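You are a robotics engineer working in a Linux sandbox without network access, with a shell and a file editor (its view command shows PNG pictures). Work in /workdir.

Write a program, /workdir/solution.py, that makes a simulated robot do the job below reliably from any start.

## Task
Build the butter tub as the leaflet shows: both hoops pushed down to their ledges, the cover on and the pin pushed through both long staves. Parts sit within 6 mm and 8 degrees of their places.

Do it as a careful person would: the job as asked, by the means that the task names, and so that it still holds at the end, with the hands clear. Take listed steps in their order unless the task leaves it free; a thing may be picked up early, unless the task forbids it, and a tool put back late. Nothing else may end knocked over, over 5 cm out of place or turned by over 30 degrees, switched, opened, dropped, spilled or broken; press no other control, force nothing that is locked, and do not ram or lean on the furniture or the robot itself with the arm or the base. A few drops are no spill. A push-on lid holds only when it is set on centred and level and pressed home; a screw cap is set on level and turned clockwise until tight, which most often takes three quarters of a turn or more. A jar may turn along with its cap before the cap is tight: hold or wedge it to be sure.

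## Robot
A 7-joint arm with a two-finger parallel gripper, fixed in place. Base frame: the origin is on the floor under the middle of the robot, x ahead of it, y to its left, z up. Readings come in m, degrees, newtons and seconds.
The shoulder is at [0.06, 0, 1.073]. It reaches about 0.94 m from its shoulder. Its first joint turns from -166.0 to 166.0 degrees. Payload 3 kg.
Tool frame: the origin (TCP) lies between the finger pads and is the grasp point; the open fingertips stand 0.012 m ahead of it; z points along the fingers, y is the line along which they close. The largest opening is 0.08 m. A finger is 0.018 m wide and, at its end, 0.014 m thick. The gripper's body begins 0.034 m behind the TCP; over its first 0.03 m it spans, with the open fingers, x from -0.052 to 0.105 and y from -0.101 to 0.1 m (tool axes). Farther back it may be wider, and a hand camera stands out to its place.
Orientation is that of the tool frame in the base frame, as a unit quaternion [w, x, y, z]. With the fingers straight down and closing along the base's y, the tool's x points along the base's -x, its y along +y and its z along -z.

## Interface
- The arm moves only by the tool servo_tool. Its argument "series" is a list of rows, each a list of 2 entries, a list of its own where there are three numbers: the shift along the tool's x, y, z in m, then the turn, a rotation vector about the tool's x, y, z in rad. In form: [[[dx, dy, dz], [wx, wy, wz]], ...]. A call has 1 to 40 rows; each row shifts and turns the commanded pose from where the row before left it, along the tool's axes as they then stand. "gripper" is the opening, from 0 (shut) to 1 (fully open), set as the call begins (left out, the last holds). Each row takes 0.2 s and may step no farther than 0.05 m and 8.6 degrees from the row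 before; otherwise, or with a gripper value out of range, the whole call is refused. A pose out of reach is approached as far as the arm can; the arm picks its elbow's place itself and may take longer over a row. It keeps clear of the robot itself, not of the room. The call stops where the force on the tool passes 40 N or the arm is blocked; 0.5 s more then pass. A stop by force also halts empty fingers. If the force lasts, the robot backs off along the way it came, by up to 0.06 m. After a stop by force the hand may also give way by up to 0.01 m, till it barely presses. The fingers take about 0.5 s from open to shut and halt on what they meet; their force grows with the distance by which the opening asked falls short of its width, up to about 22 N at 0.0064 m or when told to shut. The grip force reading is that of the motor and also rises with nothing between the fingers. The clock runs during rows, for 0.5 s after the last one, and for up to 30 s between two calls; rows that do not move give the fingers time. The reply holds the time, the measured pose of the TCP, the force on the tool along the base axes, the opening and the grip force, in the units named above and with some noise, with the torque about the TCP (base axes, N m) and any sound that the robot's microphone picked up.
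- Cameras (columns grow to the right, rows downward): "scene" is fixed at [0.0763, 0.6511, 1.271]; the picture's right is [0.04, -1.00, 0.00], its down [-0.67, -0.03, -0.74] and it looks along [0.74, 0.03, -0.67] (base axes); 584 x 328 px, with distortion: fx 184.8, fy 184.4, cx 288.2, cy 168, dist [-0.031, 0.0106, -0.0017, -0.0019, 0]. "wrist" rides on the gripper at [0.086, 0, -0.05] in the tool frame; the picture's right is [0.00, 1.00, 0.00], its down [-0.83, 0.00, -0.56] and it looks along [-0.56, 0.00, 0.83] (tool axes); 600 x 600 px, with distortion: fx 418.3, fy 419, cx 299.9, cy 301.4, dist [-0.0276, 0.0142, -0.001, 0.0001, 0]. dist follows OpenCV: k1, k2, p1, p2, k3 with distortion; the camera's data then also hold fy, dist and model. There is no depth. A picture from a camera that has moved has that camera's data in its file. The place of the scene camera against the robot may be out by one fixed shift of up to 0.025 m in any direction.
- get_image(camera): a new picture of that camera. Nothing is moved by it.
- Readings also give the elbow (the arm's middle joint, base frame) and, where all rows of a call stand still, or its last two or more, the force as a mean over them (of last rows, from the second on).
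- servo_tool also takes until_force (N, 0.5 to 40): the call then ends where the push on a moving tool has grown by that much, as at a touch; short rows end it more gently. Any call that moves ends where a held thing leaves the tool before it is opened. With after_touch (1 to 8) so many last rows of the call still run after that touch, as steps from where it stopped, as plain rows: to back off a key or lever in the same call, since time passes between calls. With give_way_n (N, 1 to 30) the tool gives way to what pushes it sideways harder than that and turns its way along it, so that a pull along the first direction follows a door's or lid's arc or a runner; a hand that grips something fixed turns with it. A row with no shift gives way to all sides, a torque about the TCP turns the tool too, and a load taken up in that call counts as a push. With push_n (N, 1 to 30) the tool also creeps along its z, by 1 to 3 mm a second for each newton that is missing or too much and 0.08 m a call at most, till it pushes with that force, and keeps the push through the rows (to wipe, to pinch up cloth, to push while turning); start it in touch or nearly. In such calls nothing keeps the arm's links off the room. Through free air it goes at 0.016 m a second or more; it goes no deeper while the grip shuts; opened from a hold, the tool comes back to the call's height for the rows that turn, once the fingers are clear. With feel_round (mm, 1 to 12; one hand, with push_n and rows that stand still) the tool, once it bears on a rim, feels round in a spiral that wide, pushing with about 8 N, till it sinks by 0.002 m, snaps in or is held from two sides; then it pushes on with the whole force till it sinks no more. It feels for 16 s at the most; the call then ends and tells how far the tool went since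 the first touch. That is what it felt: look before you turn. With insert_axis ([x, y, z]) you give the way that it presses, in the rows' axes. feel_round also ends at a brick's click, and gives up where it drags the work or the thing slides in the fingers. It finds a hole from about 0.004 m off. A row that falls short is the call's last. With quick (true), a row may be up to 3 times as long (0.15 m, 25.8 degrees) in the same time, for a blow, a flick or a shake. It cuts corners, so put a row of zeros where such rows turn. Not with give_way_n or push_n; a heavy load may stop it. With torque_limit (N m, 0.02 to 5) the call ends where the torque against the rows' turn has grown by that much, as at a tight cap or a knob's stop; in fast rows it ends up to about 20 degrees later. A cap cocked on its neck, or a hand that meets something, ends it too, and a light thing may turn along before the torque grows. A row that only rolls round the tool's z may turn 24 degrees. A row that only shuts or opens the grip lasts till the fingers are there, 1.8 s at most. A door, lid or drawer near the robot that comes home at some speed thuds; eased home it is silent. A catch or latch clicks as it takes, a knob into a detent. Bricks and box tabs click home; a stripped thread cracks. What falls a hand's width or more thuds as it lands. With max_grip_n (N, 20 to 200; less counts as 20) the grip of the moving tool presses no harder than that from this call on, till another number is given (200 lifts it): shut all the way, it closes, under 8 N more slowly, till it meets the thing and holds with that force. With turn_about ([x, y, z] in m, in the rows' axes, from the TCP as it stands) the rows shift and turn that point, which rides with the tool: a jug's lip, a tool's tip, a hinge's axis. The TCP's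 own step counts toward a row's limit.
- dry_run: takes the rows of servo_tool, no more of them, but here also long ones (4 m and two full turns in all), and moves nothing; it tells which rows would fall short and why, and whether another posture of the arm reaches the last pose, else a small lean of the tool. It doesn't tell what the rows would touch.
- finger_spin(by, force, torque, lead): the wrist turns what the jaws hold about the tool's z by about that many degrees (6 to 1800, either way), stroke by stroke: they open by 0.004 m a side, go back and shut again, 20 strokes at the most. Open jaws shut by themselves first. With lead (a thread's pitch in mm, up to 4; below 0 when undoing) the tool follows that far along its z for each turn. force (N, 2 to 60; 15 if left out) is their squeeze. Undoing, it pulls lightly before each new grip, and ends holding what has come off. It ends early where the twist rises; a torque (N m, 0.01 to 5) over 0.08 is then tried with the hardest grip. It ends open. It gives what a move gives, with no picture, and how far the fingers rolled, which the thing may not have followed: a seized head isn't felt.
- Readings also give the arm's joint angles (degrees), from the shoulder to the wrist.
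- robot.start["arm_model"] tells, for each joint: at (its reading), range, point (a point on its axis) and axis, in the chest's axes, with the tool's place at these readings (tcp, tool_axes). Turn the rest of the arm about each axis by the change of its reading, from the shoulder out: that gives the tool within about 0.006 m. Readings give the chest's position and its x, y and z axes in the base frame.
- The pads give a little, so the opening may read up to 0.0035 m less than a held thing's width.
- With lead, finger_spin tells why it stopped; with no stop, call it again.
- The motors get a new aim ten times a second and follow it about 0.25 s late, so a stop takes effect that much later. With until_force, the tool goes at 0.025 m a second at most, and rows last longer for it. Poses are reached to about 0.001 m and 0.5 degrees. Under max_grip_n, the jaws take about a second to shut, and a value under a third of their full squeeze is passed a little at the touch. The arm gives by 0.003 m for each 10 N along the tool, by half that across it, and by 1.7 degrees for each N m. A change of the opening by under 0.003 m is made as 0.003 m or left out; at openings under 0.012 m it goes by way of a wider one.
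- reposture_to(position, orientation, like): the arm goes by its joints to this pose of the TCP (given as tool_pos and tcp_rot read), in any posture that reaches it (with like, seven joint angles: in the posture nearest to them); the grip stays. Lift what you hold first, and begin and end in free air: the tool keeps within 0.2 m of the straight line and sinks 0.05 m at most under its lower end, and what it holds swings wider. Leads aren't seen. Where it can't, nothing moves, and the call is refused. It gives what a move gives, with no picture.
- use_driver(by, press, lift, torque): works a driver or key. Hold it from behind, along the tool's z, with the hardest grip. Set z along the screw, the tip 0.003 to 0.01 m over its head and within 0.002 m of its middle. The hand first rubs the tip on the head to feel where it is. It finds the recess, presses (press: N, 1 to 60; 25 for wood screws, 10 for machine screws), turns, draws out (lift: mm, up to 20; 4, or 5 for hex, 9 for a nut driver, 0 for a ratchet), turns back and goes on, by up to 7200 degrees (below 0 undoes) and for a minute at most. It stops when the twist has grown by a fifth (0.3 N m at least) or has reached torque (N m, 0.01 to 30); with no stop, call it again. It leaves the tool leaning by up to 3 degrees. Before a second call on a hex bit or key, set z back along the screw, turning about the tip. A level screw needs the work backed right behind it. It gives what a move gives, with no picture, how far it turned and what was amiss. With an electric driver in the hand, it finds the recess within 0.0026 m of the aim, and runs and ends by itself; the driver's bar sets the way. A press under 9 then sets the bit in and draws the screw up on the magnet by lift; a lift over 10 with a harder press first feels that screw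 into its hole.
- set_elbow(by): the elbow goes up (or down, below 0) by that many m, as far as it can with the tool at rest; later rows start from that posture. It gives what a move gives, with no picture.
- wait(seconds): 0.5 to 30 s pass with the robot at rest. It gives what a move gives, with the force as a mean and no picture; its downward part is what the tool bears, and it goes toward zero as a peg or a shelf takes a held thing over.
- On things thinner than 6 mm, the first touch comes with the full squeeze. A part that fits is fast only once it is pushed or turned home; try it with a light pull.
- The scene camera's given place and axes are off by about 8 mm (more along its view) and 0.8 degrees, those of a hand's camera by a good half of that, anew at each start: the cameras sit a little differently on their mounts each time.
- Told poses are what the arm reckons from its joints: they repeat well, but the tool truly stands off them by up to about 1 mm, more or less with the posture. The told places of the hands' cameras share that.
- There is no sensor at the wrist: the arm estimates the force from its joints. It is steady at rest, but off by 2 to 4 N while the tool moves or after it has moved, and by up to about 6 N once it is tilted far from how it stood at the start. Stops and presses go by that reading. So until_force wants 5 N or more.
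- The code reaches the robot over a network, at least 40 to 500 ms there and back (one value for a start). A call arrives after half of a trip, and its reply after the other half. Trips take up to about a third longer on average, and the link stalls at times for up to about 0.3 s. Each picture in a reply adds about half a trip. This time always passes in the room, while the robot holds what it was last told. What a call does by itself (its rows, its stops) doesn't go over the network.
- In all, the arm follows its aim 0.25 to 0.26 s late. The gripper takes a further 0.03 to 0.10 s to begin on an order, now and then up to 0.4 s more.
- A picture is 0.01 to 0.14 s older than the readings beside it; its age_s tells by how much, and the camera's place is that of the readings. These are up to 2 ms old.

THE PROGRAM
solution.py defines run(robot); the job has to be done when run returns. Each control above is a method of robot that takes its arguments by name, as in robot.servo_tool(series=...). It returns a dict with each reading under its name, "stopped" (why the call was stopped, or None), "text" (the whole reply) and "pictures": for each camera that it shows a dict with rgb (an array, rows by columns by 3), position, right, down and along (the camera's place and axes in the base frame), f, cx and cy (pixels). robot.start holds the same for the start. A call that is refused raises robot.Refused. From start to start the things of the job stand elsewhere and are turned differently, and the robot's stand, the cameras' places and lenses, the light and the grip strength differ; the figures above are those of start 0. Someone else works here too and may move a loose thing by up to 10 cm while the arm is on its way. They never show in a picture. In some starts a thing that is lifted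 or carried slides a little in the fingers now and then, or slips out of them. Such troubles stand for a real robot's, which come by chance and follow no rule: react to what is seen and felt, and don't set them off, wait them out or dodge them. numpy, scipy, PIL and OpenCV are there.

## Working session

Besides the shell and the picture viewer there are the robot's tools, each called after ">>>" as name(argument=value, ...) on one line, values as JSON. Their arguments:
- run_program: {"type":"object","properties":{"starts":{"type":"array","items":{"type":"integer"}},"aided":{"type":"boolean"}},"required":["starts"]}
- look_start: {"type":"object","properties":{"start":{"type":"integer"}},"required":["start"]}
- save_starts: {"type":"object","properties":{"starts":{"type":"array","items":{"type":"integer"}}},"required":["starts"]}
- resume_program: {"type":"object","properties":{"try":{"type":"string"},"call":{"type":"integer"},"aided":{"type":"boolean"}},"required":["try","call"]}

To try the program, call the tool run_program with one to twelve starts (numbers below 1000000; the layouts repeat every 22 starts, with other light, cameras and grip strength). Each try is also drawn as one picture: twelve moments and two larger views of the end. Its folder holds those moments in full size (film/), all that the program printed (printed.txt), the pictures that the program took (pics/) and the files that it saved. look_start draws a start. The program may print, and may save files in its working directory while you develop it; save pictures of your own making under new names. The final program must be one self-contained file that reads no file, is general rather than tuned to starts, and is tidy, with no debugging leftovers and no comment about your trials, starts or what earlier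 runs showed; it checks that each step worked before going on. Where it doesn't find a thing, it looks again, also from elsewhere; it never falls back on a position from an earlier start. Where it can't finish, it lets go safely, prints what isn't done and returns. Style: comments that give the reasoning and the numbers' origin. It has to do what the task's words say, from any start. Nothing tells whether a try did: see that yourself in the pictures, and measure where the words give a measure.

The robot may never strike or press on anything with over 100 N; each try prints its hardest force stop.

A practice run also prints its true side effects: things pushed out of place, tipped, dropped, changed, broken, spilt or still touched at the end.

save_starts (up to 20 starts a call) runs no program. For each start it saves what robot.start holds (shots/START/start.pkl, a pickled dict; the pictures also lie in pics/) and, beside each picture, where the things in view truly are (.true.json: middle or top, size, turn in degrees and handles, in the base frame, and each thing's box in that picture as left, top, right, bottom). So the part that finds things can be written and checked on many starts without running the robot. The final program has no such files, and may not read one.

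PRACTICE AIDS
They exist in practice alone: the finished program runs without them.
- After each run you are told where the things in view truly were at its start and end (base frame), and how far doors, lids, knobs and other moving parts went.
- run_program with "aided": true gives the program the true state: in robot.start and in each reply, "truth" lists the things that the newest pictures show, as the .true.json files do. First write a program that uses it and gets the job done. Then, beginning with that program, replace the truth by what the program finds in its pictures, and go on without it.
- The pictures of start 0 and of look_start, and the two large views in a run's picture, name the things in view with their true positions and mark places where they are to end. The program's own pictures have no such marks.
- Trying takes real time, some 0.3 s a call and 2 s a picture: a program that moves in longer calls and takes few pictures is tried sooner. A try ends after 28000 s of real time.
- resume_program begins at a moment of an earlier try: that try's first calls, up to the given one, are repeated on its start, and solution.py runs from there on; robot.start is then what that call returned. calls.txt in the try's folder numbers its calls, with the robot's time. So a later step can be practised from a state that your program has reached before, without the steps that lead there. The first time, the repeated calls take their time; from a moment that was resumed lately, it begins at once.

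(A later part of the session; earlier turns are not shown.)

```bash
cd /workdir; sed -n 455,600p solution.py
```

```text
    y = opening / 2 / MM
    return np.array([box((-w, w), (s * y, s * (y + thick)), z) for s in (-1, 1)
                     for w, thick, z in ((9, 14, (0, 12)), (9.5, 18, (-12, 0)), (11, 27, (-34, -12)))])


def hand_boxes(opening):
    return np.concatenate([fingers(opening), HAND])


def chain(q):
    """The frames after each joint, and the places of elbow, wrist and TCP."""
    frames = [rot(2, q[..., 0])]
    for joint, axis in enumerate((1, 2, 1, 2, 1, 2), 1):
        frames.append(frames[-1] @ rot(axis, q[..., joint]))
    elbow = SHOULDER + frames[2] @ UPPER_ARM
    wrist = elbow + frames[3] @ FOREARM
    return frames, elbow, wrist, wrist + frames[5] @ WRIST_TO_TCP


def tool_pose(q):
    frames, _, _, tcp = chain(q)
    return pose(frames[6], tcp)


def joint_axes(q):
    """The direction of each joint's axis, and a point on it."""
    frames, elbow, wrist, tcp = chain(q)
    spin = np.array([F[:, 2 - k % 2] for k, F in enumerate(frames)])
    return spin, np.array([SHOULDER] * 3 + [elbow, wrist, wrist, tcp])


def clears_pole(q):
    """The arm itself keeps the middle of its elbow 0.15 m from the pole's axis."""
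    return norm((chain(q)[1] - ROBOT_BULK[1, 3])[..., :2], axis=-1) > 0.158


def link_boxes(q):
    frames, _, wrist, _ = chain(q)
    return np.concatenate([placed(pose(frames[5], wrist), WRIST_BULK),
                           placed(pose(frames[4], wrist), FOREARM_BULK)], -3)


def joint_room(q):
    return np.minimum(q - LIMITS[:, 0], LIMITS[:, 1] - q)


def posture_cost(q):
    """Low for an upright elbow, far from the joints' stops and from full stretch (joint 4 at 27 degrees)."""
    return (0.5 * q[..., 2] ** 2 + 0.1 * q[..., 4] ** 2
            + 15 * (np.maximum(0, 0.35 - joint_room(q)) ** 2).sum(-1)
            + 8 * np.maximum(0, 55 * DEG - q[..., 3]) ** 2)


def in_reach(T):
    """A quick test for many poses: the flange, 0.207 m behind the TCP, gets no farther than 0.8 m from the shoulder."""
    return norm(T[..., :3, 3] - WRIST_TO_TCP[2] * T[..., :3, 2] - SHOULDER, axis=-1) < 0.8


def postures(T, steps=110):
    """All postures that reach a pose, best first. For a given joint 7 the rest has a closed form."""
    q7 = np.linspace(*LIMITS[6], steps)
    R6 = T[:3, :3] @ rot(2, -q7)
    to_wrist = T[:3, 3] - R6 @ WRIST_TO_TCP - SHOULDER
    a, b = norm(UPPER_ARM), norm(FOREARM)
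    straight = np.arctan2(UPPER_ARM[0], UPPER_ARM[2]) - np.arctan2(FOREARM[0], FOREARM[2])
    with np.errstate(invalid="ignore"):
        q4 = straight + np.arccos((dot(to_wrist, to_wrist) - a * a - b * b) / (2 * a * b))
        in4 = rot(1, -q4) @ UPPER_ARM + FOREARM
        in6 = (to_wrist[:, None] @ R6)[:, 0]
        q5 = np.arcsin(-in6[:, 1] / in4[:, 0])
    k = np.tile(np.flatnonzero(np.isfinite(q5)), 2)
    q5 = q5[k]
    q5[len(k) // 2:] = -q5[len(k) // 2:] % (2 * np.pi) - np.pi
    q6 = np.arctan2(in4[k, 0] * np.cos(q5), in4[k, 2]) - np.arctan2(in6[k, 0], in6[k, 2])
    q6 = (q6 + np.pi / 2) % (2 * np.pi) - np.pi / 2
    R3 = R6[k] @ rot(1, -q6) @ rot(2, -q5) @ rot(1, -q4[k])
    q = np.concatenate([np.stack([
        np.arctan2(s * R3[:, 1, 2], s * R3[:, 0, 2]), s * np.arccos(np.clip(R3[:, 2, 2], -1, 1)),
        np.arctan2(s * R3[:, 2, 1], -s * R3[:, 2, 0]), q4[k], q5, q6, q7[k]], -1) for s in (1, -1)])
    q = q[(joint_room(q).min(1) > 6 * DEG) & (q[:, 3] > 36 * DEG) & (np.abs(q[:, 2]) < 75 * DEG)]
    q = q[clears_pole(q)]
    return q[np.argsort(posture_cost(q))]


def few_postures(T):
    """Up to four of the better postures for a pose, which differ well from one another."""
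    q = postures(T)
    return q[::min(7, len(q) // 4 + 1)][:4]


def follow(q, poses):
    """The postures along close-set poses by least joint motion, as the servo goes; None if it cannot."""
    out = []
    for T in poses:
        before = q
        for _ in range(10):
            frames, _, _, tcp = chain(q)
            E = T[:3, :3] @ frames[6].T
            error = np.r_[T[:3, 3] - tcp, (E - E.T)[[2, 0, 1], [1, 2, 0]] / 2]
            if norm(error) < 0.002:
                break
            spin, pivots = joint_axes(q)
            J = np.hstack([np.cross(spin, tcp - pivots), spin]).T
            free = J.T * np.clip(joint_room(q) / (14 * DEG), 0, 1)[:, None] ** 4       # a joint near its stop does less
            q = q + free @ np.linalg.solve(J @ free + 2e-5 * np.eye(6), error)
        else:
            return None
        if joint_room(q).min() < 2 * DEG or q[3] < 32 * DEG or np.abs(q - before).max() > 25 * DEG:
            return None
        out.append(q)
    return np.array(out) if clears_pole(np.array(out)).all() else None


# ------------------------------------------------------------------ pictures, and fitting outlines to them

# Brightness and two colour differences from red, green and blue: wood on wood may differ in colour alone.
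COLOUR_MIX = np.float32([[0.3, 0.55, 0.15], [1, -1, 0], [0, -1, 1]])


class Calibration:
    """How far the hand camera truly sits from its told place, in its own axes, and the joints from their readings."""

    def __init__(self):
        self.mount, self.joints = np.eye(4), np.zeros(7)

    def arm_error(self, q):
        """The motion from the tool's told pose to its true one."""
        return tool_pose(q + self.joints) @ inv(tool_pose(q))


class View:
    """A picture with its lens distortion taken out, and the camera's pose.

    Some thirty are kept at a time, so their images are stored as small integers, in 64ths and in 40ths.
    """

    def __init__(self, picture, calibration, q, opening=None):
        rgb = np.asarray(picture["rgb"])
        self.size = np.array(rgb.shape[1::-1])
        self.f = np.array([picture["f"], picture.get("fy", picture["f"])])
        self.centre = np.array([picture["cx"], picture["cy"]])
        K = np.array([[self.f[0], 0, self.centre[0]], [0, self.f[1], self.centre[1]], [0, 0, 1]])
        rgb = cv2.undistort(rgb, K, np.array(picture.get("dist", np.zeros(5)), float))
        frame = np.column_stack([picture[k] for k in ("right", "down", "along")])
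        self.told = pose(Rotation.from_matrix(frame).as_matrix(), picture["position"])
        self.calibration, self.q = calibration, q
```

```bash
cd /workdir; sed -n 1420,1660p solution.py
```

```text
# ------------------------------------------------------------------ moving the arm


class Trouble(Exception):
    """A step did not go as planned; the caller looks again and tries anew."""


class Arm:
    """The robot's controls in terms of true poses in the base frame."""

    def __init__(self, robot):
        self.robot = robot
        self.calibration = Calibration()
        self.aim = self.error = np.eye(4)
        self.note(robot.start)

    def note(self, reply):
        w, x, y, z = reply["tcp_rot"]
        self.q = np.array(reply["joint angles"]) * DEG
        commanded, self.error = inv(self.error) @ self.aim, self.calibration.arm_error(self.q)
        self.aim = self.error @ commanded
        self.T = self.error @ pose(Rotation.from_quat([x, y, z, w]).as_matrix(), reply["tool_pos"])
        self.opening = reply["finger_gap"]
        self.force = np.array(reply.get("mean force", reply["force"]))
        self.stopped = reply["stopped"]
        # Rows count from the commanded pose, which the tool follows to within 1 mm and 0.5 degrees.
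        if self.stopped or not close_to(self.aim, self.T, 1.6 * MM, 0.8 * DEG):
            self.aim = self.T

    def call(self, control, aim, **arguments):
        try:
            reply = getattr(self.robot, control)(**arguments)
        except self.robot.Refused as refusal:
            raise Trouble(f"{control} was refused: {refusal}") from refusal
        self.aim = aim
        self.note(reply)

    def servo(self, *goals, step=0.04, turn=8 * DEG, rest=0, **options):
        """Straight ways from goal to goal, in rows of 0.2 s, and so many rows at rest after them."""
        way = [self.aim]
        for goal in goals:
            way += list(between(way[-1], goal, step, turn))
        way = np.array(way + way[-1:] * rest)
        moves = inv(way[:-1]) @ way[1:]
        rows = np.stack([moves[:, :3, 3], to_rotvec(moves[:, :3, :3])], 1).round(7).tolist()
        for first in range(0, len(rows), 40):
            self.call("servo_tool", way[min(first + 40, len(rows))], series=rows[first:first + 40], **options)
            if self.stopped:
                break

    def grip(self, opening, **options):
        self.servo(rest=1, gripper=float(np.clip(opening / FULL_OPENING, 0, 1)), **options)

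    def swing(self, q):
        """Go by the joints; False if the arm stops or picks a posture of its own.

        Pieces of 80 degrees at most keep the tool on the way that was checked; refused ones are halved.
        """
        longest = 80 * DEG
        while True:
            pieces = np.ceil(np.abs((q - self.q) * [1, 1, 1, 1, 1, 1, 0.5]).max() / longest + 1e-9)
            via = self.q + (q - self.q) / pieces
            T = tool_pose(via)
            x, y, z, w = Rotation.from_matrix(T[:3, :3]).as_quat().tolist()
            try:
                self.call("reposture_to", self.error @ T, position=T[:3, 3].tolist(), orientation=[w, x, y, z],
                          like=(via / DEG).tolist())
            except Trouble:
                if longest < 15 * DEG:
                    raise
                longest /= 2
                continue
            as_asked = not self.stopped and np.abs(self.q - via).max() < 0.5 * longest
            if pieces == 1 or not as_asked:
                return as_asked

    def feel(self, *goals, force=7, step=0.005):
        """Go gently till a touch; gives how far short of the last goal the tool has stopped."""
        self.servo(*goals, step=step, until_force=force)
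        return apart(self.T, goals[-1])[0]

    def picture(self, with_fingers=False):
        # A picture may be 0.14 s older than its readings, so the hand has to be at rest.
        self.servo(rest=1)
        return View(self.robot.get_image(camera="wrist")["pictures"]["wrist"], self.calibration, self.q,
                    None if with_fingers else self.opening)


def room_on_way(q, tool, obstacles, far=0.03):
    """The least gap of the tool's boxes and the wrist's links over a run of postures."""
    boxes = np.concatenate([placed(tool_pose(q), tool), link_boxes(q)], -3)
    return gaps(boxes, obstacles, far).min() if clears_pole(q).all() else -far


def joint_line(a, b):
    n = int(np.ceil(np.abs(b - a).max() / (4 * DEG))) + 2
    return np.linspace(a, b, n)


def straight_way(q, goal, tool, obstacles, margin):
    """The postures of a straight servo move if it keeps the margin, or half the gap at its ends; else None."""
    way = follow(q, between(tool_pose(q), goal, 0.02, 8 * DEG))
    if way is None:
        return None
    ends = room_on_way(np.array([q, way[-1]]), tool, obstacles, 0.04)
    return way if room_on_way(way, tool, obstacles) >= min(margin, ends / 2, ends - 0.5 * MM) else None


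def ways_up(q, tool, obstacles):
    """Postures that a straight move up from q reaches, lowest first; far out it also draws the hand in."""
    T = tool_pose(q)
    inward = unit((SHOULDER - T[:3, 3]) * [1, 1, 0])
    found = [q]
    for rise in (0.03, 0.06, 0.09, 0.12, 0.15, 0.19, 0.24, 0.3):
        for nearer in (0, 0.35, 0.8, -0.4):
            way = straight_way(q, shifted(T, rise * (UP + nearer * inward)), tool, obstacles, 0.01)
            if way is not None and room_on_way(way[-1], tool, obstacles) > 0.01:
                found.append(way[-1])
                break
    return found


def route(start, goal, tool, obstacles, leeway=8 * DEG):
    """A clear way between two postures: [] for a straight move, else the postures between which to swing.

    A straight move will do if it leaves elbow and wrist within the leeway of the goal's.
    """
    way = straight_way(start, tool_pose(goal), tool, obstacles, 0.02)
    if way is not None and np.abs(way[-1] - goal)[3:].max() < leeway:
        return []
    ups, downs = ways_up(start, tool, obstacles), ways_up(goal, tool, obstacles)
    # The lower the way, the less far a part falls if it slips.
    pairs = sorted(product(ups, downs), key=lambda pair: norm(chain(np.array(pair))[3][:, 2] - SHOULDER[2] + 0.35))
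    # The way may also lead through postures with the hand high and drawn in: over its start, midway, over its goal.
    over = [np.array([heading(chain(q)[3] - SHOULDER), -10 * DEG, 0, 95 * DEG, 0, 85 * DEG, q[6]])
            for q in (start, goal)]
    routes = [[up, *vias, down] for vias in ([], [np.mean(over, 0)], over[:1], over[1:], over)
              for up, down in (pairs[::-1] if vias else pairs)]

    @lru_cache(maxsize=None)
    def leg_room(a, b):
        return room_on_way(joint_line(np.array(a), np.array(b)), tool, obstacles, 0.05)

    def room(stops):
        return min(leg_room(tuple(a), tuple(b)) for a, b in zip(stops, stops[1:]))

    stops = next((stops for stops in routes if room(stops) > 0.028), None) or max(routes, key=room)
    return stops if room(stops) > 0.015 else None


def travel(arm, q, goal, tool, obstacles):
    """Bring the tool to the goal pose in about the posture q. If the arm goes its own way, the rest is planned anew."""
    for leeway in (8 * DEG, 45 * DEG, np.pi, None):
        stops = leeway and route(arm.q, q, tool, obstacles, leeway)
        if stops is None:
            raise Trouble("no clear way for the arm")
        if stops and np.abs(stops[0] - arm.q).max() > 1e-6:
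            arm.servo(tool_pose(stops[0]))
        if all(not arm.stopped and arm.swing(stop) for stop in stops[1:]) or arm.stopped:
            break
    if not arm.stopped and not close_to(arm.T, goal, 1.5 * MM, 1 * DEG):
        arm.servo(goal)
    if arm.stopped or apart(arm.T, goal)[0] > 6 * MM:
        raise Trouble(f"the arm did not get there: {arm.stopped}")


def viewpoints(arm, eye, target, tool, obstacles, rolls=None):
    """Postures that put the camera at the eye, looking at the target, the nearest first."""
    base = axes(unit(target - eye), np.cross(eye - SHOULDER, UP))
    found = []
    for roll in np.arange(-180, 180, 20) * DEG if rolls is None else rolls:
        T = pose(base @ rot(2, roll), eye) @ inv(CAMERA)
        q = postures(T)
        if len(q):
            cost = posture_cost(q) + 0.5 * np.abs((q - arm.q) * [1, 1, 1, 1, 1, 1, 0.6]).max(1)
            found.append((cost.min(), q[cost.argmin()], T))
    found.sort(key=lambda f: f[0])
    return (f for f in found if room_on_way(f[1], tool, obstacles) > 0.02)


def look(arm, eye, target, obstacles, rolls=None):
    """Take a picture from about this eye: nearer the robot or higher where it has to be. None if there is no way."""
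    tool = hand_boxes(arm.opening)
    inward = unit((SHOULDER - eye) * [1, 1, 0])
    for nearer, rise in ((0, 0), (0, 0.04), (0.05, 0), (0.05, 0.06), (0.1, 0), (0.1, 0.1), (0.16, 0.03), (0.24, 0.03)):
        options = viewpoints(arm, eye + nearer * inward + rise * UP, target, tool, obstacles, rolls)
        for _, q, T in islice(options, 2):
            try:
                travel(arm, q, T, tool, obstacles)
            except Trouble:
                continue
            return arm.picture()
    return None


# ------------------------------------------------------------------ what stands where

KIT = {LONG: 2, SHORT: 8, LIGHT_HOOP: 1, DARK_HOOP: 1, COVER: 1, PIN: 1}
STAVES, HOOPS = (LONG, SHORT), (LIGHT_HOOP, DARK_HOOP)
RACKS_MIDDLE = np.array([np.mean(RACK_SLOTS), np.mean(RACK_ROWS), 0]) * MM
# The staves' places in the leaflet's order: the two long ones, those at the back, those in front.
# Of the short ones, those beside a long one come first, while their other side is still free.
ORDER = (0, 5, 1, 4, 2, 3, 6, 9, 7, 8)
HOOPED_LEAN = -0.7      # degrees; a hoop draws the staves in till their joints are shut


def stave_for(k):
    """The kind of stave that belongs in the k-th of the ten places round the tub."""
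    return SHORT if k % 5 else LONG


def below(z):
    return np.array([box((-2000, 2000), (-2000, 2000), (z / MM - 300, z / MM))])


def sliding_in(views):
    """The stiffness for a fit of something that slides on a level. A single view cannot tell a turn."""
    return SLIDING * [1, 1, 1, 1, 1, 1 if len(views) > 1 else 1e4]


def out_from_shoulder(points):
    return norm((points - SHOULDER)[..., :2], axis=-1)


class Scene:
    """The parts as last seen, and the ways to look at them."""

    def __init__(self, arm):
        self.arm = arm
        self.tub = self.board = self.leaflet = None
        self.surveyed = False
        self.loose = []             # parts that lie about
        self.built = {}             # parts in their places, by the place's name
        self.pushed = set()         # the kinds of hoop that were felt on their ledges
        self.strays = np.zeros((0, 2, 3))       # edges of whatever else stands up from the table
        self.phantoms = []          # finds that close looks did not bear out
        self.slides = []            # from and to which poses parts were to be slid or pushed; none is made twice
        self.misses = []            # where a part would not go down
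        self.rounds = 0             # how often it has looked round again
        self.views = []             # pictures taken since the hand last touched anything
        # Till the table is known, the hand keeps above the height at which it started.
```

```bash
cd /workdir; sed -n 2985,3130p solution.py; cat dev/t5.py; ls runs/055_start319 runs/056_start319; cat runs/056_start319/printed.txt; tail -5 runs/056_start319/calls.txt
```

```text
            return (set_aside(scene, part, middle)
                    or part.stuck and slide(scene, part, partial(carry, scene, part, None))
                    or first(set_aside(scene, scene.built[k], middle) for k in ORDER[::-1] if k in scene.built))
    return None


# ------------------------------------------------------------------ handling the parts


class Hand:
    """Takes, carries, sets down and slides parts. Each step is checked by touch or by sight."""

    def __init__(self, scene):
        self.scene, self.arm = scene, scene.arm
        self.part = self.grip = self.width = None       # what it holds, and that part's pose in the tool frame

    @property
    def boxes(self):
        held = placed(self.grip, self.part.shape.boxes) if self.part else NO_BOXES
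        return np.concatenate([hand_boxes(self.arm.opening), held])

    def go(self, q, goal):
        travel(self.arm, q, goal, self.boxes, self.scene.obstacles(self.part))

    def back_out(self):
        """If the hand stands so tightly that no way up is clear, it feels its way to where there is the most room."""
        arm, tool, obstacles = self.arm, self.boxes, self.scene.obstacles(self.part)
        if room_on_way(arm.q, tool, obstacles) > 0.02 or len(ways_up(arm.q, tool, obstacles)) > 1:
            return
        steps = [rise * UP + 0.06 * level_dir(a * DEG) for rise in (0.02, 0.1) for a in range(0, 360, 45)] + [0.1 * UP]
        ways = [follow(arm.q, between(arm.T, shifted(arm.T, step), 0.02, 1)) for step in steps]
        merits = [-np.inf if way is None
                  else room_on_way(way[-1], tool, obstacles) + 3 * room_on_way(way, tool, obstacles) for way in ways]
        arm.feel(shifted(arm.T, steps[np.argmax(merits)]), force=8)

    def glance(self, part, views):
        """A last look, for someone may have moved the part meanwhile. Gives the small change in its pose."""
        scene, view, before = self.scene, self.arm.picture(), part.T
        here = scene.refit(part, [view], (4, 3, 2))
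        if here.shown > 150 and (here.score < 0.3 or norm(here.middle - part.middle) > 6 * MM):
            scene.views = []
            raise Trouble(f"the {part.shape.name} seems to have moved")
        part.T = scene.refit(part, views + [view], (3, 2, 2)).T
        scene.views = []
        return part.T @ inv(before)

    def take(self, part, hold, views):
        arm = self.arm
        opening = opening_for(hold.width, PLAY)
        arm.grip(opening)
        # A symmetric part is from now on reckoned in the turn for which the grasp was planned.
        part.failed, part.T = [inv(hold.T) @ part.T @ T for T in part.failed], hold.T
        goal = hold.T @ hold.grasp
        part.failed.append(hold.grasp)      # till it has been set down well
        self.go(hold.q_empty, shifted(goal, hold.way))
        goal = self.glance(part, views) @ goal
        # Where the bite is small, the fingertips go on till they feel what the part lies on.
        deeper = 2.5 * MM * hold.shallow
        arm.servo(shifted(goal, hold.way))
        if arm.feel(goal, shifted(goal, -deeper * UP)) < deeper + 2.5 * MM:
            arm.grip(0)
            self.width = hold.width
            if self.is_gripping():
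                self.part, self.grip = part, inv(arm.T) @ part.T
                return self.lift(hold)
            arm.grip(opening)
        arm.feel(shifted(goal, hold.way), force=15)
        raise Trouble(f"the fingers did not get hold of the {part.shape.name}")

    def is_gripping(self):
        # The pads give by up to 3.5 mm.
        return max(self.width - 5 * MM, 0.35 * self.width) < self.arm.opening < self.width + 2.5 * MM

    def lift(self, hold):
        """Lift the part free, and see that it still sits well enough in the fingers to be carried."""
        arm, part, start, way, gripped = self.arm, self.part, self.arm.T, hold.laden[-1], self.grip
        if arm.feel(shifted(start, 0.3 * way), force=14) > 4 * MM and self.is_gripping():
            arm.servo(start)
            self.let_go(hold.way)
            raise Trouble(f"the {part.shape.name} is caught on something")
        arm.servo(shifted(start, way), step=0.015)
        if not self.measure():
            arm.feel(start, force=6)
            self.let_go(hold.way)
            self.scene.look_round(part.middle)
            raise Trouble(f"the {part.shape.name} was not to be seen in the fingers")
        slid = apart(inv(gripped), inv(self.grip))[0]
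        if slid > 6 * MM and point_gaps(arm.T[None, :3, 3], part.boxes).min() > 3 * MM:
            raise Trouble(f"the {part.shape.name} has slid to the ends of the fingers")

    def measure(self):
        """See how the part sits in the fingers, for it may slide or swing. Gives the view, if it shows that."""
        arm, part, view = self.arm, self.part, self.arm.picture(with_fingers=True)
        if not self.is_gripping():
            self.part = None
            self.scene.forget(part)
            self.let_go(0.03 * UP)
            self.scene.look_round(arm.T[:3, 3], 0.16)
            raise Trouble(f"the {part.shape.name} slipped out of the fingers")
        cover = np.concatenate([placed(arm.T, grown(fingers(arm.opening + MM), -0.5 * MM)),
                                solid(self.scene.built.values())])
        held = held_pose(part.shape, arm.T, self.grip, view, cover)
        if held:
            if part.shape is PIN:       # its roll cannot be seen
                held.T = pose(axes(held.T[:3, 2], (arm.T @ self.grip)[:3, 0]), held.T[:3, 3])
            self.grip, part.T = inv(arm.T) @ held.T, held.T
        return held and view

    def best_drop(self, places):
        """The best hold in which the part, as it sits in the fingers, can be brought to one of the places; or None."""
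        arm, obstacles = self.arm, self.scene.obstacles(self.part)
        grasp = Grasps(inv(self.grip)[None], np.array([self.width]), np.zeros(1), np.zeros(1), np.zeros(1, bool))
        for squeeze in (0, 1.5 * MM, 3 * MM):
            ends = drops(self.part.shape, grasp, places, obstacles, squeeze)
            for hold in ends:       # once the hand is there, it had better stay
                hold.cost -= close_to(shifted(hold.T, hold.laden[-1]), arm.T @ self.grip, 0.03, 15 * DEG)
            for _ in range(6):
                plan = cheapest([ends], obstacles)
                if not plan:
                    break
                if route(arm.q, plan[0].q_laden, self.boxes, obstacles) is not None:
                    return plan[0]
                ends.remove(plan[0])
        return None

    def bring(self, places):
        """Carry the part to where the way into the best of the places begins; gives the hold and a view from there.

        If it has slid on the way, the hand may have to stand otherwise, so that is planned anew.
        """
        for allowed in (2, 2, 4, 5):
            grip, hold = self.grip, self.best_drop(places)
            if not hold:
                break
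            try:
                self.go(hold.q_laden, shifted(hold.T @ hold.grasp, hold.laden[-1]))
            finally:
                view = self.measure()
            if not view:
                break
            if close_to(grip, self.grip, allowed * MM, allowed * DEG):
                return hold, view
        raise Trouble(f"held as it is, the {self.part.shape.name} cannot be put there")

    def put(self, places):
        """Set the part down in one of the places, and let go once it is felt to rest there. Gives the place."""
from lib import *
run='055_start319'; m=picmap(run)
T0=pose(rot(2,-45*DEG),(0.488,0.361,0.7297))
class S: pass
s=S(); s.tub=Part(BOTTOM,T0)
staves=[Part(stave_for(k),groove_place(s,k).T) for k in range(6)]
obs=boxes_of(staves)
v=load(run,only=[m[652]])[0]; A=v.told@inv(CAMERA); print(A[:3,3], postures(A)[:1]/DEG)
v=load(run,only=[m[659]])[0]; B=v.told@inv(CAMERA); print(B[:3,3],B[:3,2],B[:3,0], apply(inv(T0),B[:3,3]))
q0=np.array([58.8,-9.9,2.2,94.8,0.3,85.3,14.2])*DEG
tool=np.concatenate([hand_boxes(0.008),[box((-21,21),(-7,7),(-14,112))]])
for q in postures(B)[::6][:12]:
    L=joint_line(q0,q); g=gaps(placed(tool_pose(L),tool),obs,0.1)
    print((q/DEG).round(0),'%.2f'%posture_cost(q),'min gap %.1f'%(g.min()*1e3),np.unravel_index(g.argmin(),g.shape),len(L),'end %.1f'%(g[-1].min()*1e3))
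runs/055_start319:
calls.txt
film
film.png
pics
printed.txt
solution.py

runs/056_start319:
calls.txt
film
film.png
pics
printed.txt
solution.py
{'clock': 1178.2, 'tool_pos': [0.3117, 0.4596, 1.3259], 'tcp_rot': [0.068, -0.397, 0.914, 0.052], 'force': [0.8, -1.4, 1.1], 'joint angles': [58.8, -9.9, 2.2, 94.8, 0.3, 85.3, 14.2], 'finger_gap': 0.0074, 'stopped': None}
clock: 1178.2
tool_pos: [0.3117, 0.4596, 1.3259]
tcp_rot: [0.068, -0.397, 0.914, 0.052]
force: [0.8, -1.4, 1.1]
moment: [0.18, 0.15, 0.05]
finger_gap: 0.0074
finger_force: 29.9
joint angles: [58.8, -9.9, 2.2, 94.8, 0.3, 85.3, 14.2]
elbow: [0.0708, 0.0249, 1.3979]
chest position: [0.0001, 0.0, 1.073]
chest axes: [[1.0, 0.0, 0.0], [0.0, 1.0, 0.0], [0.0, 0.0, 1.0]]
[('long stave', [0.532, 0.316, 0.825]), ('long stave', [0.445, 0.405, 0.825])]
[('long stave', [0.532, 0.316, 0.825]), ('long stave', [0.445, 0.405, 0.825])]
652 1172.8 s get_image
653 1176.2 s servo_tool
654 1178.2 s reposture_to
655 1178.6 s get_image
656 1179.3 s get_image
```

```bash
cd /workdir; cat runs/056_start319/solution.py; cp runs/056_start319/solution.py solution.py
```

```text
def run(robot):
    s = robot.start
    print({k: s.get(k) for k in ('clock', 'tool_pos', 'tcp_rot', 'force', 'joint angles', 'finger_gap', 'stopped')})
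    print(s.get('text'))
    for cam in ('scene', 'wrist'):
        r = robot.get_image(camera=cam)
        print([(x['name'], x['centre']) for x in r.get('truth', []) if x['name'] in ('tub bottom', 'long stave')])
```

>>> resume_program(try="055_start319", call=656, aided=true)

```text
start 319: the program ran to its end; ended at 1185 s after 2 calls; force stops 0; side effects: tub stave is still touched; picture: runs/057_start319/film.png
truly, at the start (base frame, m): long stave middle [0.264, 0.619, 0.761], turned 45.0 degrees; short stave middle [0.305, 0.544, 0.759], turned 41.0 degrees; short stave middle [0.334, 0.363, 0.792], turned -63.0 degrees; short stave middle [0.354, 0.419, 0.736], turned -66.0 degrees; short stave middle [0.438, 0.535, 0.736], turned -35.0 degrees; long stave middle [0.106, 0.733, 0.727], turned -26.0 degrees; short stave middle [0.27, 0.758, 0.735], turned 73.0 degrees; short stave middle [0.377, 0.652, 0.733], turned 45.0 degrees; short stave middle [0.184, 0.632, 0.756], turned 135.0 degrees; short stave middle [0.167, 0.576, 0.737], turned 141.0 degrees; light hoop middle [0.544, 0.174, 0.738], turned 52.0 degrees; dark hoop middle [0.669, -0.051, 0.737], turned 6.0 degrees; tub cover middle [0.791, 0.133, 0.746], turned 46.0 degrees; locking pin middle [0.365, 0.257, 0.747], turned -45.0 degrees; tub bottom middle [0.488, 0.361, 0.744], turned -45.0 degrees
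truly, at the end (base frame, m): long stave middle [0.532, 0.316, 0.825], turned -45.0 degrees; short stave middle [0.479, 0.422, 0.797], turned 98.0 degrees; short stave middle [0.549, 0.351, 0.797], turned -9.0 degrees; short stave middle [0.639, 0.067, 0.736], turned 63.0 degrees; short stave middle [0.408, 0.373, 1.009], turned 172.0 degrees; long stave middle [0.445, 0.405, 0.825], turned 135.0 degrees; short stave middle [0.693, 0.227, 0.737], turned 73.0 degrees; short stave middle [0.378, 0.653, 0.733], turned 43.0 degrees; short stave middle [0.544, 0.389, 0.797], turned 27.0 degrees; short stave middle [0.517, 0.416, 0.797], turned 62.0 degrees; light hoop middle [0.545, 0.174, 0.738], turned 52.0 degrees; dark hoop middle [0.669, -0.052, 0.737], turned 6.0 degrees; tub cover middle [0.791, 0.133, 0.746], turned 46.0 degrees; locking pin middle [0.365, 0.257, 0.747], turned -45.0 degrees; tub bottom middle [0.488, 0.361, 0.744], turned -45.0 degrees; stave board middle [0.453, 0.325, 0.736], turned -45.0 degrees
{'clock': 1183.6, 'tool_pos': [0.4104, 0.3758, 1.0577], 'tcp_rot': [-0.061, 0.752, 0.65, 0.093], 'force': [1.2, 0.5, -0.7], 'joint angles': [145.7, 37.7, -108.1, 131.6, 51.4, 61.3, 108.8], 'finger_gap': 0.0074, 'stopped': None}
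clock: 1183.6
tool_pos: [0.4104, 0.3758, 1.0577]
tcp_rot: [-0.061, 0.752, 0.65, 0.093]
force: [1.2, 0.5, -0.7]
moment: [0.02, -0.02, 0.11]
finger_gap: 0.0074
finger_force: 29.9
joint angles: [145.7, 37.7, -108.1, 131.6, 51.4, 61.3, 108.8]
elbow: [-0.0392, 0.1619, 1.3389]
chest position: [0.0001, 0.0001, 1.073]
chest axes: [[1.0, 0.0, 0.0], [0.0, 1.0, 0.0], [0.0, 0.0, 1.0]]
[('long stave', [0.532, 0.316, 0.825]), ('long stave', [0.445, 0.405, 0.825]), ('tub bottom', [0.488, 0.361, 0.744])]
[('long stave', [0.532, 0.316, 0.825]), ('long stave', [0.445, 0.405, 0.825]), ('tub bottom', [0.488, 0.361, 0.744])]
```

```bash
cp /workdir/dev/final_055.py /workdir/solution.py
```

```text
(no output)
```

```bash
cd /workdir; cp runs/056_start319/solution.py solution.py
```

```text
(no output)
```

>>> resume_program(try="055_start319", call=657, aided=true)

```text
start 319: the program ran to its end; ended at 1187 s after 2 calls; force stops 0; side effects: tub stave is still touched; picture: runs/058_start319/film.png
truly, at the start (base frame, m): long stave middle [0.264, 0.619, 0.761], turned 45.0 degrees; short stave middle [0.305, 0.544, 0.759], turned 41.0 degrees; short stave middle [0.334, 0.363, 0.792], turned -63.0 degrees; short stave middle [0.354, 0.419, 0.736], turned -66.0 degrees; short stave middle [0.438, 0.535, 0.736], turned -35.0 degrees; long stave middle [0.106, 0.733, 0.727], turned -26.0 degrees; short stave middle [0.27, 0.758, 0.735], turned 73.0 degrees; short stave middle [0.377, 0.652, 0.733], turned 45.0 degrees; short stave middle [0.184, 0.632, 0.756], turned 135.0 degrees; short stave middle [0.167, 0.576, 0.737], turned 141.0 degrees; light hoop middle [0.544, 0.174, 0.738], turned 52.0 degrees; dark hoop middle [0.669, -0.051, 0.737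], turned 6.0 degrees; tub cover middle [0.791, 0.133, 0.746], turned 46.0 degrees; locking pin middle [0.365, 0.257, 0.747], turned -45.0 degrees; tub bottom middle [0.488, 0.361, 0.744], turned -45.0 degrees
truly, at the end (base frame, m): long stave middle [0.532, 0.316, 0.825], turned -45.0 degrees; short stave middle [0.479, 0.422, 0.797], turned 98.0 degrees; short stave middle [0.549, 0.351, 0.797], turned -9.0 degrees; short stave middle [0.639, 0.067, 0.736], turned 63.0 degrees; short stave middle [0.409, 0.372, 0.888], turned 172.0 degrees; long stave middle [0.445, 0.405, 0.825], turned 135.0 degrees; short stave middle [0.693, 0.227, 0.737], turned 73.0 degrees; short stave middle [0.378, 0.653, 0.733], turned 43.0 degrees; short stave middle [0.544, 0.389, 0.797], turned 27.0 degrees; short stave middle [0.517, 0.416, 0.797], turned 62.0 degrees; light hoop middle [0.545, 0.174, 0.738], turned 52.0 degrees; dark hoop middle [0.669, -0.052, 0.737], turned 6.0 degrees; tub cover middle [0.791, 0.133, 0.746], turned 46.0 degrees; locking pin middle [0.365, 0.257, 0.747], turned -45.0 degrees; tub bottom middle [0.488, 0.361, 0.744], turned -45.0 degrees; stave board middle [0.453, 0.325, 0.736], turned -45.0 degrees
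{'clock': 1185.3, 'tool_pos': [0.4113, 0.3752, 0.9365], 'tcp_rot': [-0.061, 0.753, 0.648, 0.092], 'force': [1.4, -0.7, 1.2], 'joint angles': [131.8, 41.8, -87.3, 135.8, 67.8, 51.8, 98.8], 'finger_gap': 0.0074, 'stopped': None}
clock: 1185.3
tool_pos: [0.4113, 0.3752, 0.9365]
tcp_rot: [-0.061, 0.753, 0.648, 0.092]
force: [1.4, -0.7, 1.2]
moment: [0.29, 0.19, 0.07]
finger_gap: 0.0074
finger_force: 29.9
joint angles: [131.8, 41.8, -87.3, 135.8, 67.8, 51.8, 98.8]
elbow: [-0.0212, 0.2139, 1.3059]
joints allow a turn about the tool's z of: [20.0, -330.0]
chest position: [0.0001, 0.0001, 1.073]
chest axes: [[1.0, 0.0, 0.0], [0.0, 1.0, 0.0], [0.0, 0.0, 1.0]]
[('long stave', [0.532, 0.316, 0.825]), ('long stave', [0.445, 0.405, 0.825]), ('tub bottom', [0.488, 0.361, 0.744])]
[('long stave', [0.532, 0.316, 0.825]), ('long stave', [0.445, 0.405, 0.825]), ('tub bottom', [0.488, 0.361, 0.744])]
```

```bash
cp /workdir/dev/final_055.py /workdir/solution.py
```

```text
(no output)
```

```bash
cd /workdir; cp runs/056_start319/solution.py solution.py; sed -n 655,700p runs/055_start319/calls.txt | tr '\n' ';'
```

```text
655 1180.8 s reposture_to;656 1183.7 s reposture_to;657 1185.4 s servo_tool;658 1186.6 s servo_tool;659 1187.0 s get_image;660 1191.5 s servo_tool;661 1194.6 s servo_tool;662 1197.7 s reposture_to;663 1200.6 s reposture_to;664 1205.0 s reposture_to;665 1207.6 s servo_tool;666 1208.7 s servo_tool;667 1209.2 s get_image;668 1213.6 s servo_tool;669 1215.0 s servo_tool;670 1218.1 s servo_tool;671 1220.0 s servo_tool;672 1221.2 s servo_tool;673 1221.6 s get_image;674 1226.1 s reposture_to;675 1227.2 s servo_tool;676 1227.6 s get_image;677 1229.8 s servo_tool;678 1231.1 s servo_tool;679 1231.5 s get_image;680 1237.8 s reposture_to;681 1239.5 s servo_tool;682 1240.7 s servo_tool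;683 1241.1 s get_image;684 1243.0 s servo_tool;685 1246.0 s reposture_to;686 1249.1 s reposture_to;687 1250.2 s servo_tool;688 1251.3 s servo_tool;689 1251.8 s get_image;690 1253.5 s servo_tool;691 1256.0 s reposture_to;692 1257.2 s servo_tool;693 1257.6 s get_image;694 1259.0 s servo_tool;695 1262.6 s servo_tool;696 1264.0 s servo_tool;697 1265.8 s servo_tool;698 1267.3 s servo_tool;699 1268.5 s servo_tool;700 1268.9 s get_image;
```

>>> resume_program(try="055_start319", call=659, aided=true)

```text
start 319: the program ran to its end; ended at 1189 s after 2 calls; force stops 0; side effects: tub stave is still touched; picture: runs/059_start319/film.png
truly, at the start (base frame, m): long stave middle [0.264, 0.619, 0.761], turned 45.0 degrees; short stave middle [0.305, 0.544, 0.759], turned 41.0 degrees; short stave middle [0.334, 0.363, 0.792], turned -63.0 degrees; short stave middle [0.354, 0.419, 0.736], turned -66.0 degrees; short stave middle [0.438, 0.535, 0.736], turned -35.0 degrees; long stave middle [0.106, 0.733, 0.727], turned -26.0 degrees; short stave middle [0.27, 0.758, 0.735], turned 73.0 degrees; short stave middle [0.377, 0.652, 0.733], turned 45.0 degrees; short stave middle [0.184, 0.632, 0.756], turned 135.0 degrees; short stave middle [0.167, 0.576, 0.737], turned 141.0 degrees; light hoop middle [0.544, 0.174, 0.738], turned 52.0 degrees; dark hoop middle [0.669, -0.051, 0.737], turned 6.0 degrees; tub cover middle [0.791, 0.133, 0.746], turned 46.0 degrees; locking pin middle [0.365, 0.257, 0.747], turned -45.0 degrees; tub bottom middle [0.488, 0.361, 0.744], turned -45.0 degrees
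truly, at the end (base frame, m): long stave middle [0.532, 0.316, 0.825], turned -45.0 degrees; short stave middle [0.479, 0.422, 0.797], turned 98.0 degrees; short stave middle [0.549, 0.351, 0.797], turned -9.0 degrees; short stave middle [0.639, 0.067, 0.736], turned 63.0 degrees; short stave middle [0.409, 0.372, 0.888], turned 172.0 degrees; long stave middle [0.445, 0.405, 0.825], turned 135.0 degrees; short stave middle [0.693, 0.227, 0.737], turned 73.0 degrees; short stave middle [0.378, 0.653, 0.733], turned 43.0 degrees; short stave middle [0.544, 0.389, 0.797], turned 27.0 degrees; short stave middle [0.517, 0.416, 0.797], turned 62.0 degrees; light hoop middle [0.545, 0.174, 0.738], turned 52.0 degrees; dark hoop middle [0.669, -0.052, 0.737], turned 6.0 degrees; tub cover middle [0.791, 0.133, 0.746], turned 46.0 degrees; locking pin middle [0.365, 0.257, 0.747], turned -45.0 degrees; tub bottom middle [0.488, 0.361, 0.744], turned -45.0 degrees; stave board middle [0.453, 0.325, 0.736], turned -45.0 degrees
{'clock': 1186.9, 'tool_pos': [0.4115, 0.3751, 0.9366], 'tcp_rot': [-0.061, 0.753, 0.648, 0.09], 'force': [1.1, -1.1, 0.5], 'joint angles': [131.8, 41.8, -87.3, 135.8, 67.7, 51.9, 98.8], 'finger_gap': 0.0074, 'stopped': None}
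taken
[('long stave', [0.532, 0.316, 0.825]), ('long stave', [0.445, 0.405, 0.825]), ('tub bottom', [0.488, 0.361, 0.744])]
[('long stave', [0.532, 0.316, 0.825]), ('long stave', [0.445, 0.405, 0.825]), ('tub bottom', [0.488, 0.361, 0.744])]
```

>>> resume_program(try="055_start319", call=661, aided=true)

```text
start 319: the program ran to its end; ended at 1196 s after 2 calls; force stops 0; side effects: tub stave is still touched; picture: runs/060_start319/film.png
truly, at the start (base frame, m): long stave middle [0.264, 0.619, 0.761], turned 45.0 degrees; short stave middle [0.305, 0.544, 0.759], turned 41.0 degrees; short stave middle [0.334, 0.363, 0.792], turned -63.0 degrees; short stave middle [0.354, 0.419, 0.736], turned -66.0 degrees; short stave middle [0.438, 0.535, 0.736], turned -35.0 degrees; long stave middle [0.106, 0.733, 0.727], turned -26.0 degrees; short stave middle [0.27, 0.758, 0.735], turned 73.0 degrees; short stave middle [0.377, 0.652, 0.733], turned 45.0 degrees; short stave middle [0.184, 0.632, 0.756], turned 135.0 degrees; short stave middle [0.167, 0.576, 0.737], turned 141.0 degrees; light hoop middle [0.544, 0.174, 0.738], turned 52.0 degrees; dark hoop middle [0.669, -0.051, 0.737], turned 6.0 degrees; tub cover middle [0.791, 0.133, 0.746], turned 46.0 degrees; locking pin middle [0.365, 0.257, 0.747], turned -45.0 degrees; tub bottom middle [0.488, 0.361, 0.744], turned -45.0 degrees
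truly, at the end (base frame, m): long stave middle [0.532, 0.316, 0.825], turned -45.0 degrees; short stave middle [0.479, 0.422, 0.797], turned 98.0 degrees; short stave middle [0.549, 0.351, 0.797], turned -9.0 degrees; short stave middle [0.639, 0.067, 0.736], turned 63.0 degrees; short stave middle [0.469, 0.507, 1.148], turned 172.0 degrees; long stave middle [0.445, 0.405, 0.825], turned 135.0 degrees; short stave middle [0.693, 0.227, 0.737], turned 73.0 degrees; short stave middle [0.378, 0.653, 0.733], turned 43.0 degrees; short stave middle [0.544, 0.389, 0.797], turned 27.0 degrees; short stave middle [0.517, 0.416, 0.797], turned 62.0 degrees; light hoop middle [0.545, 0.174, 0.738], turned 52.0 degrees; dark hoop middle [0.669, -0.052, 0.737], turned 6.0 degrees; tub cover middle [0.791, 0.133, 0.746], turned 46.0 degrees; locking pin middle [0.365, 0.257, 0.747], turned -45.0 degrees
{'clock': 1194.4, 'tool_pos': [0.4709, 0.5097, 1.196], 'tcp_rot': [-0.064, 0.753, 0.648, 0.091], 'force': [0.3, -1.1, -0.6], 'joint angles': [111.9, 50.7, -97.7, 86.7, 61.4, 90.8, 118.9], 'finger_gap': 0.0074, 'stopped': None}
clock: 1194.4
tool_pos: [0.4709, 0.5097, 1.196]
tcp_rot: [-0.064, 0.753, 0.648, 0.091]
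force: [0.3, -1.1, -0.6]
moment: [0.21, -0.04, -0.08]
finger_gap: 0.0074
finger_force: 29.9
joint angles: [111.9, 50.7, -97.7, 86.7, 61.4, 90.8, 118.9]
elbow: [0.0468, 0.2509, 1.2819]
joints allow a turn about the tool's z of: [0.0, -350.0]
chest position: [0.0001, 0.0001, 1.073]
chest axes: [[1.0, 0.0, 0.0], [0.0, 1.0, 0.0], [0.0, 0.0, 1.0]]
[('long stave', [0.532, 0.316, 0.825]), ('long stave', [0.445, 0.405, 0.825])]
[('long stave', [0.532, 0.316, 0.825]), ('long stave', [0.445, 0.405, 0.825])]
```

```bash
cp /workdir/dev/final_055.py /workdir/solution.py
```

```text
(no output)
```

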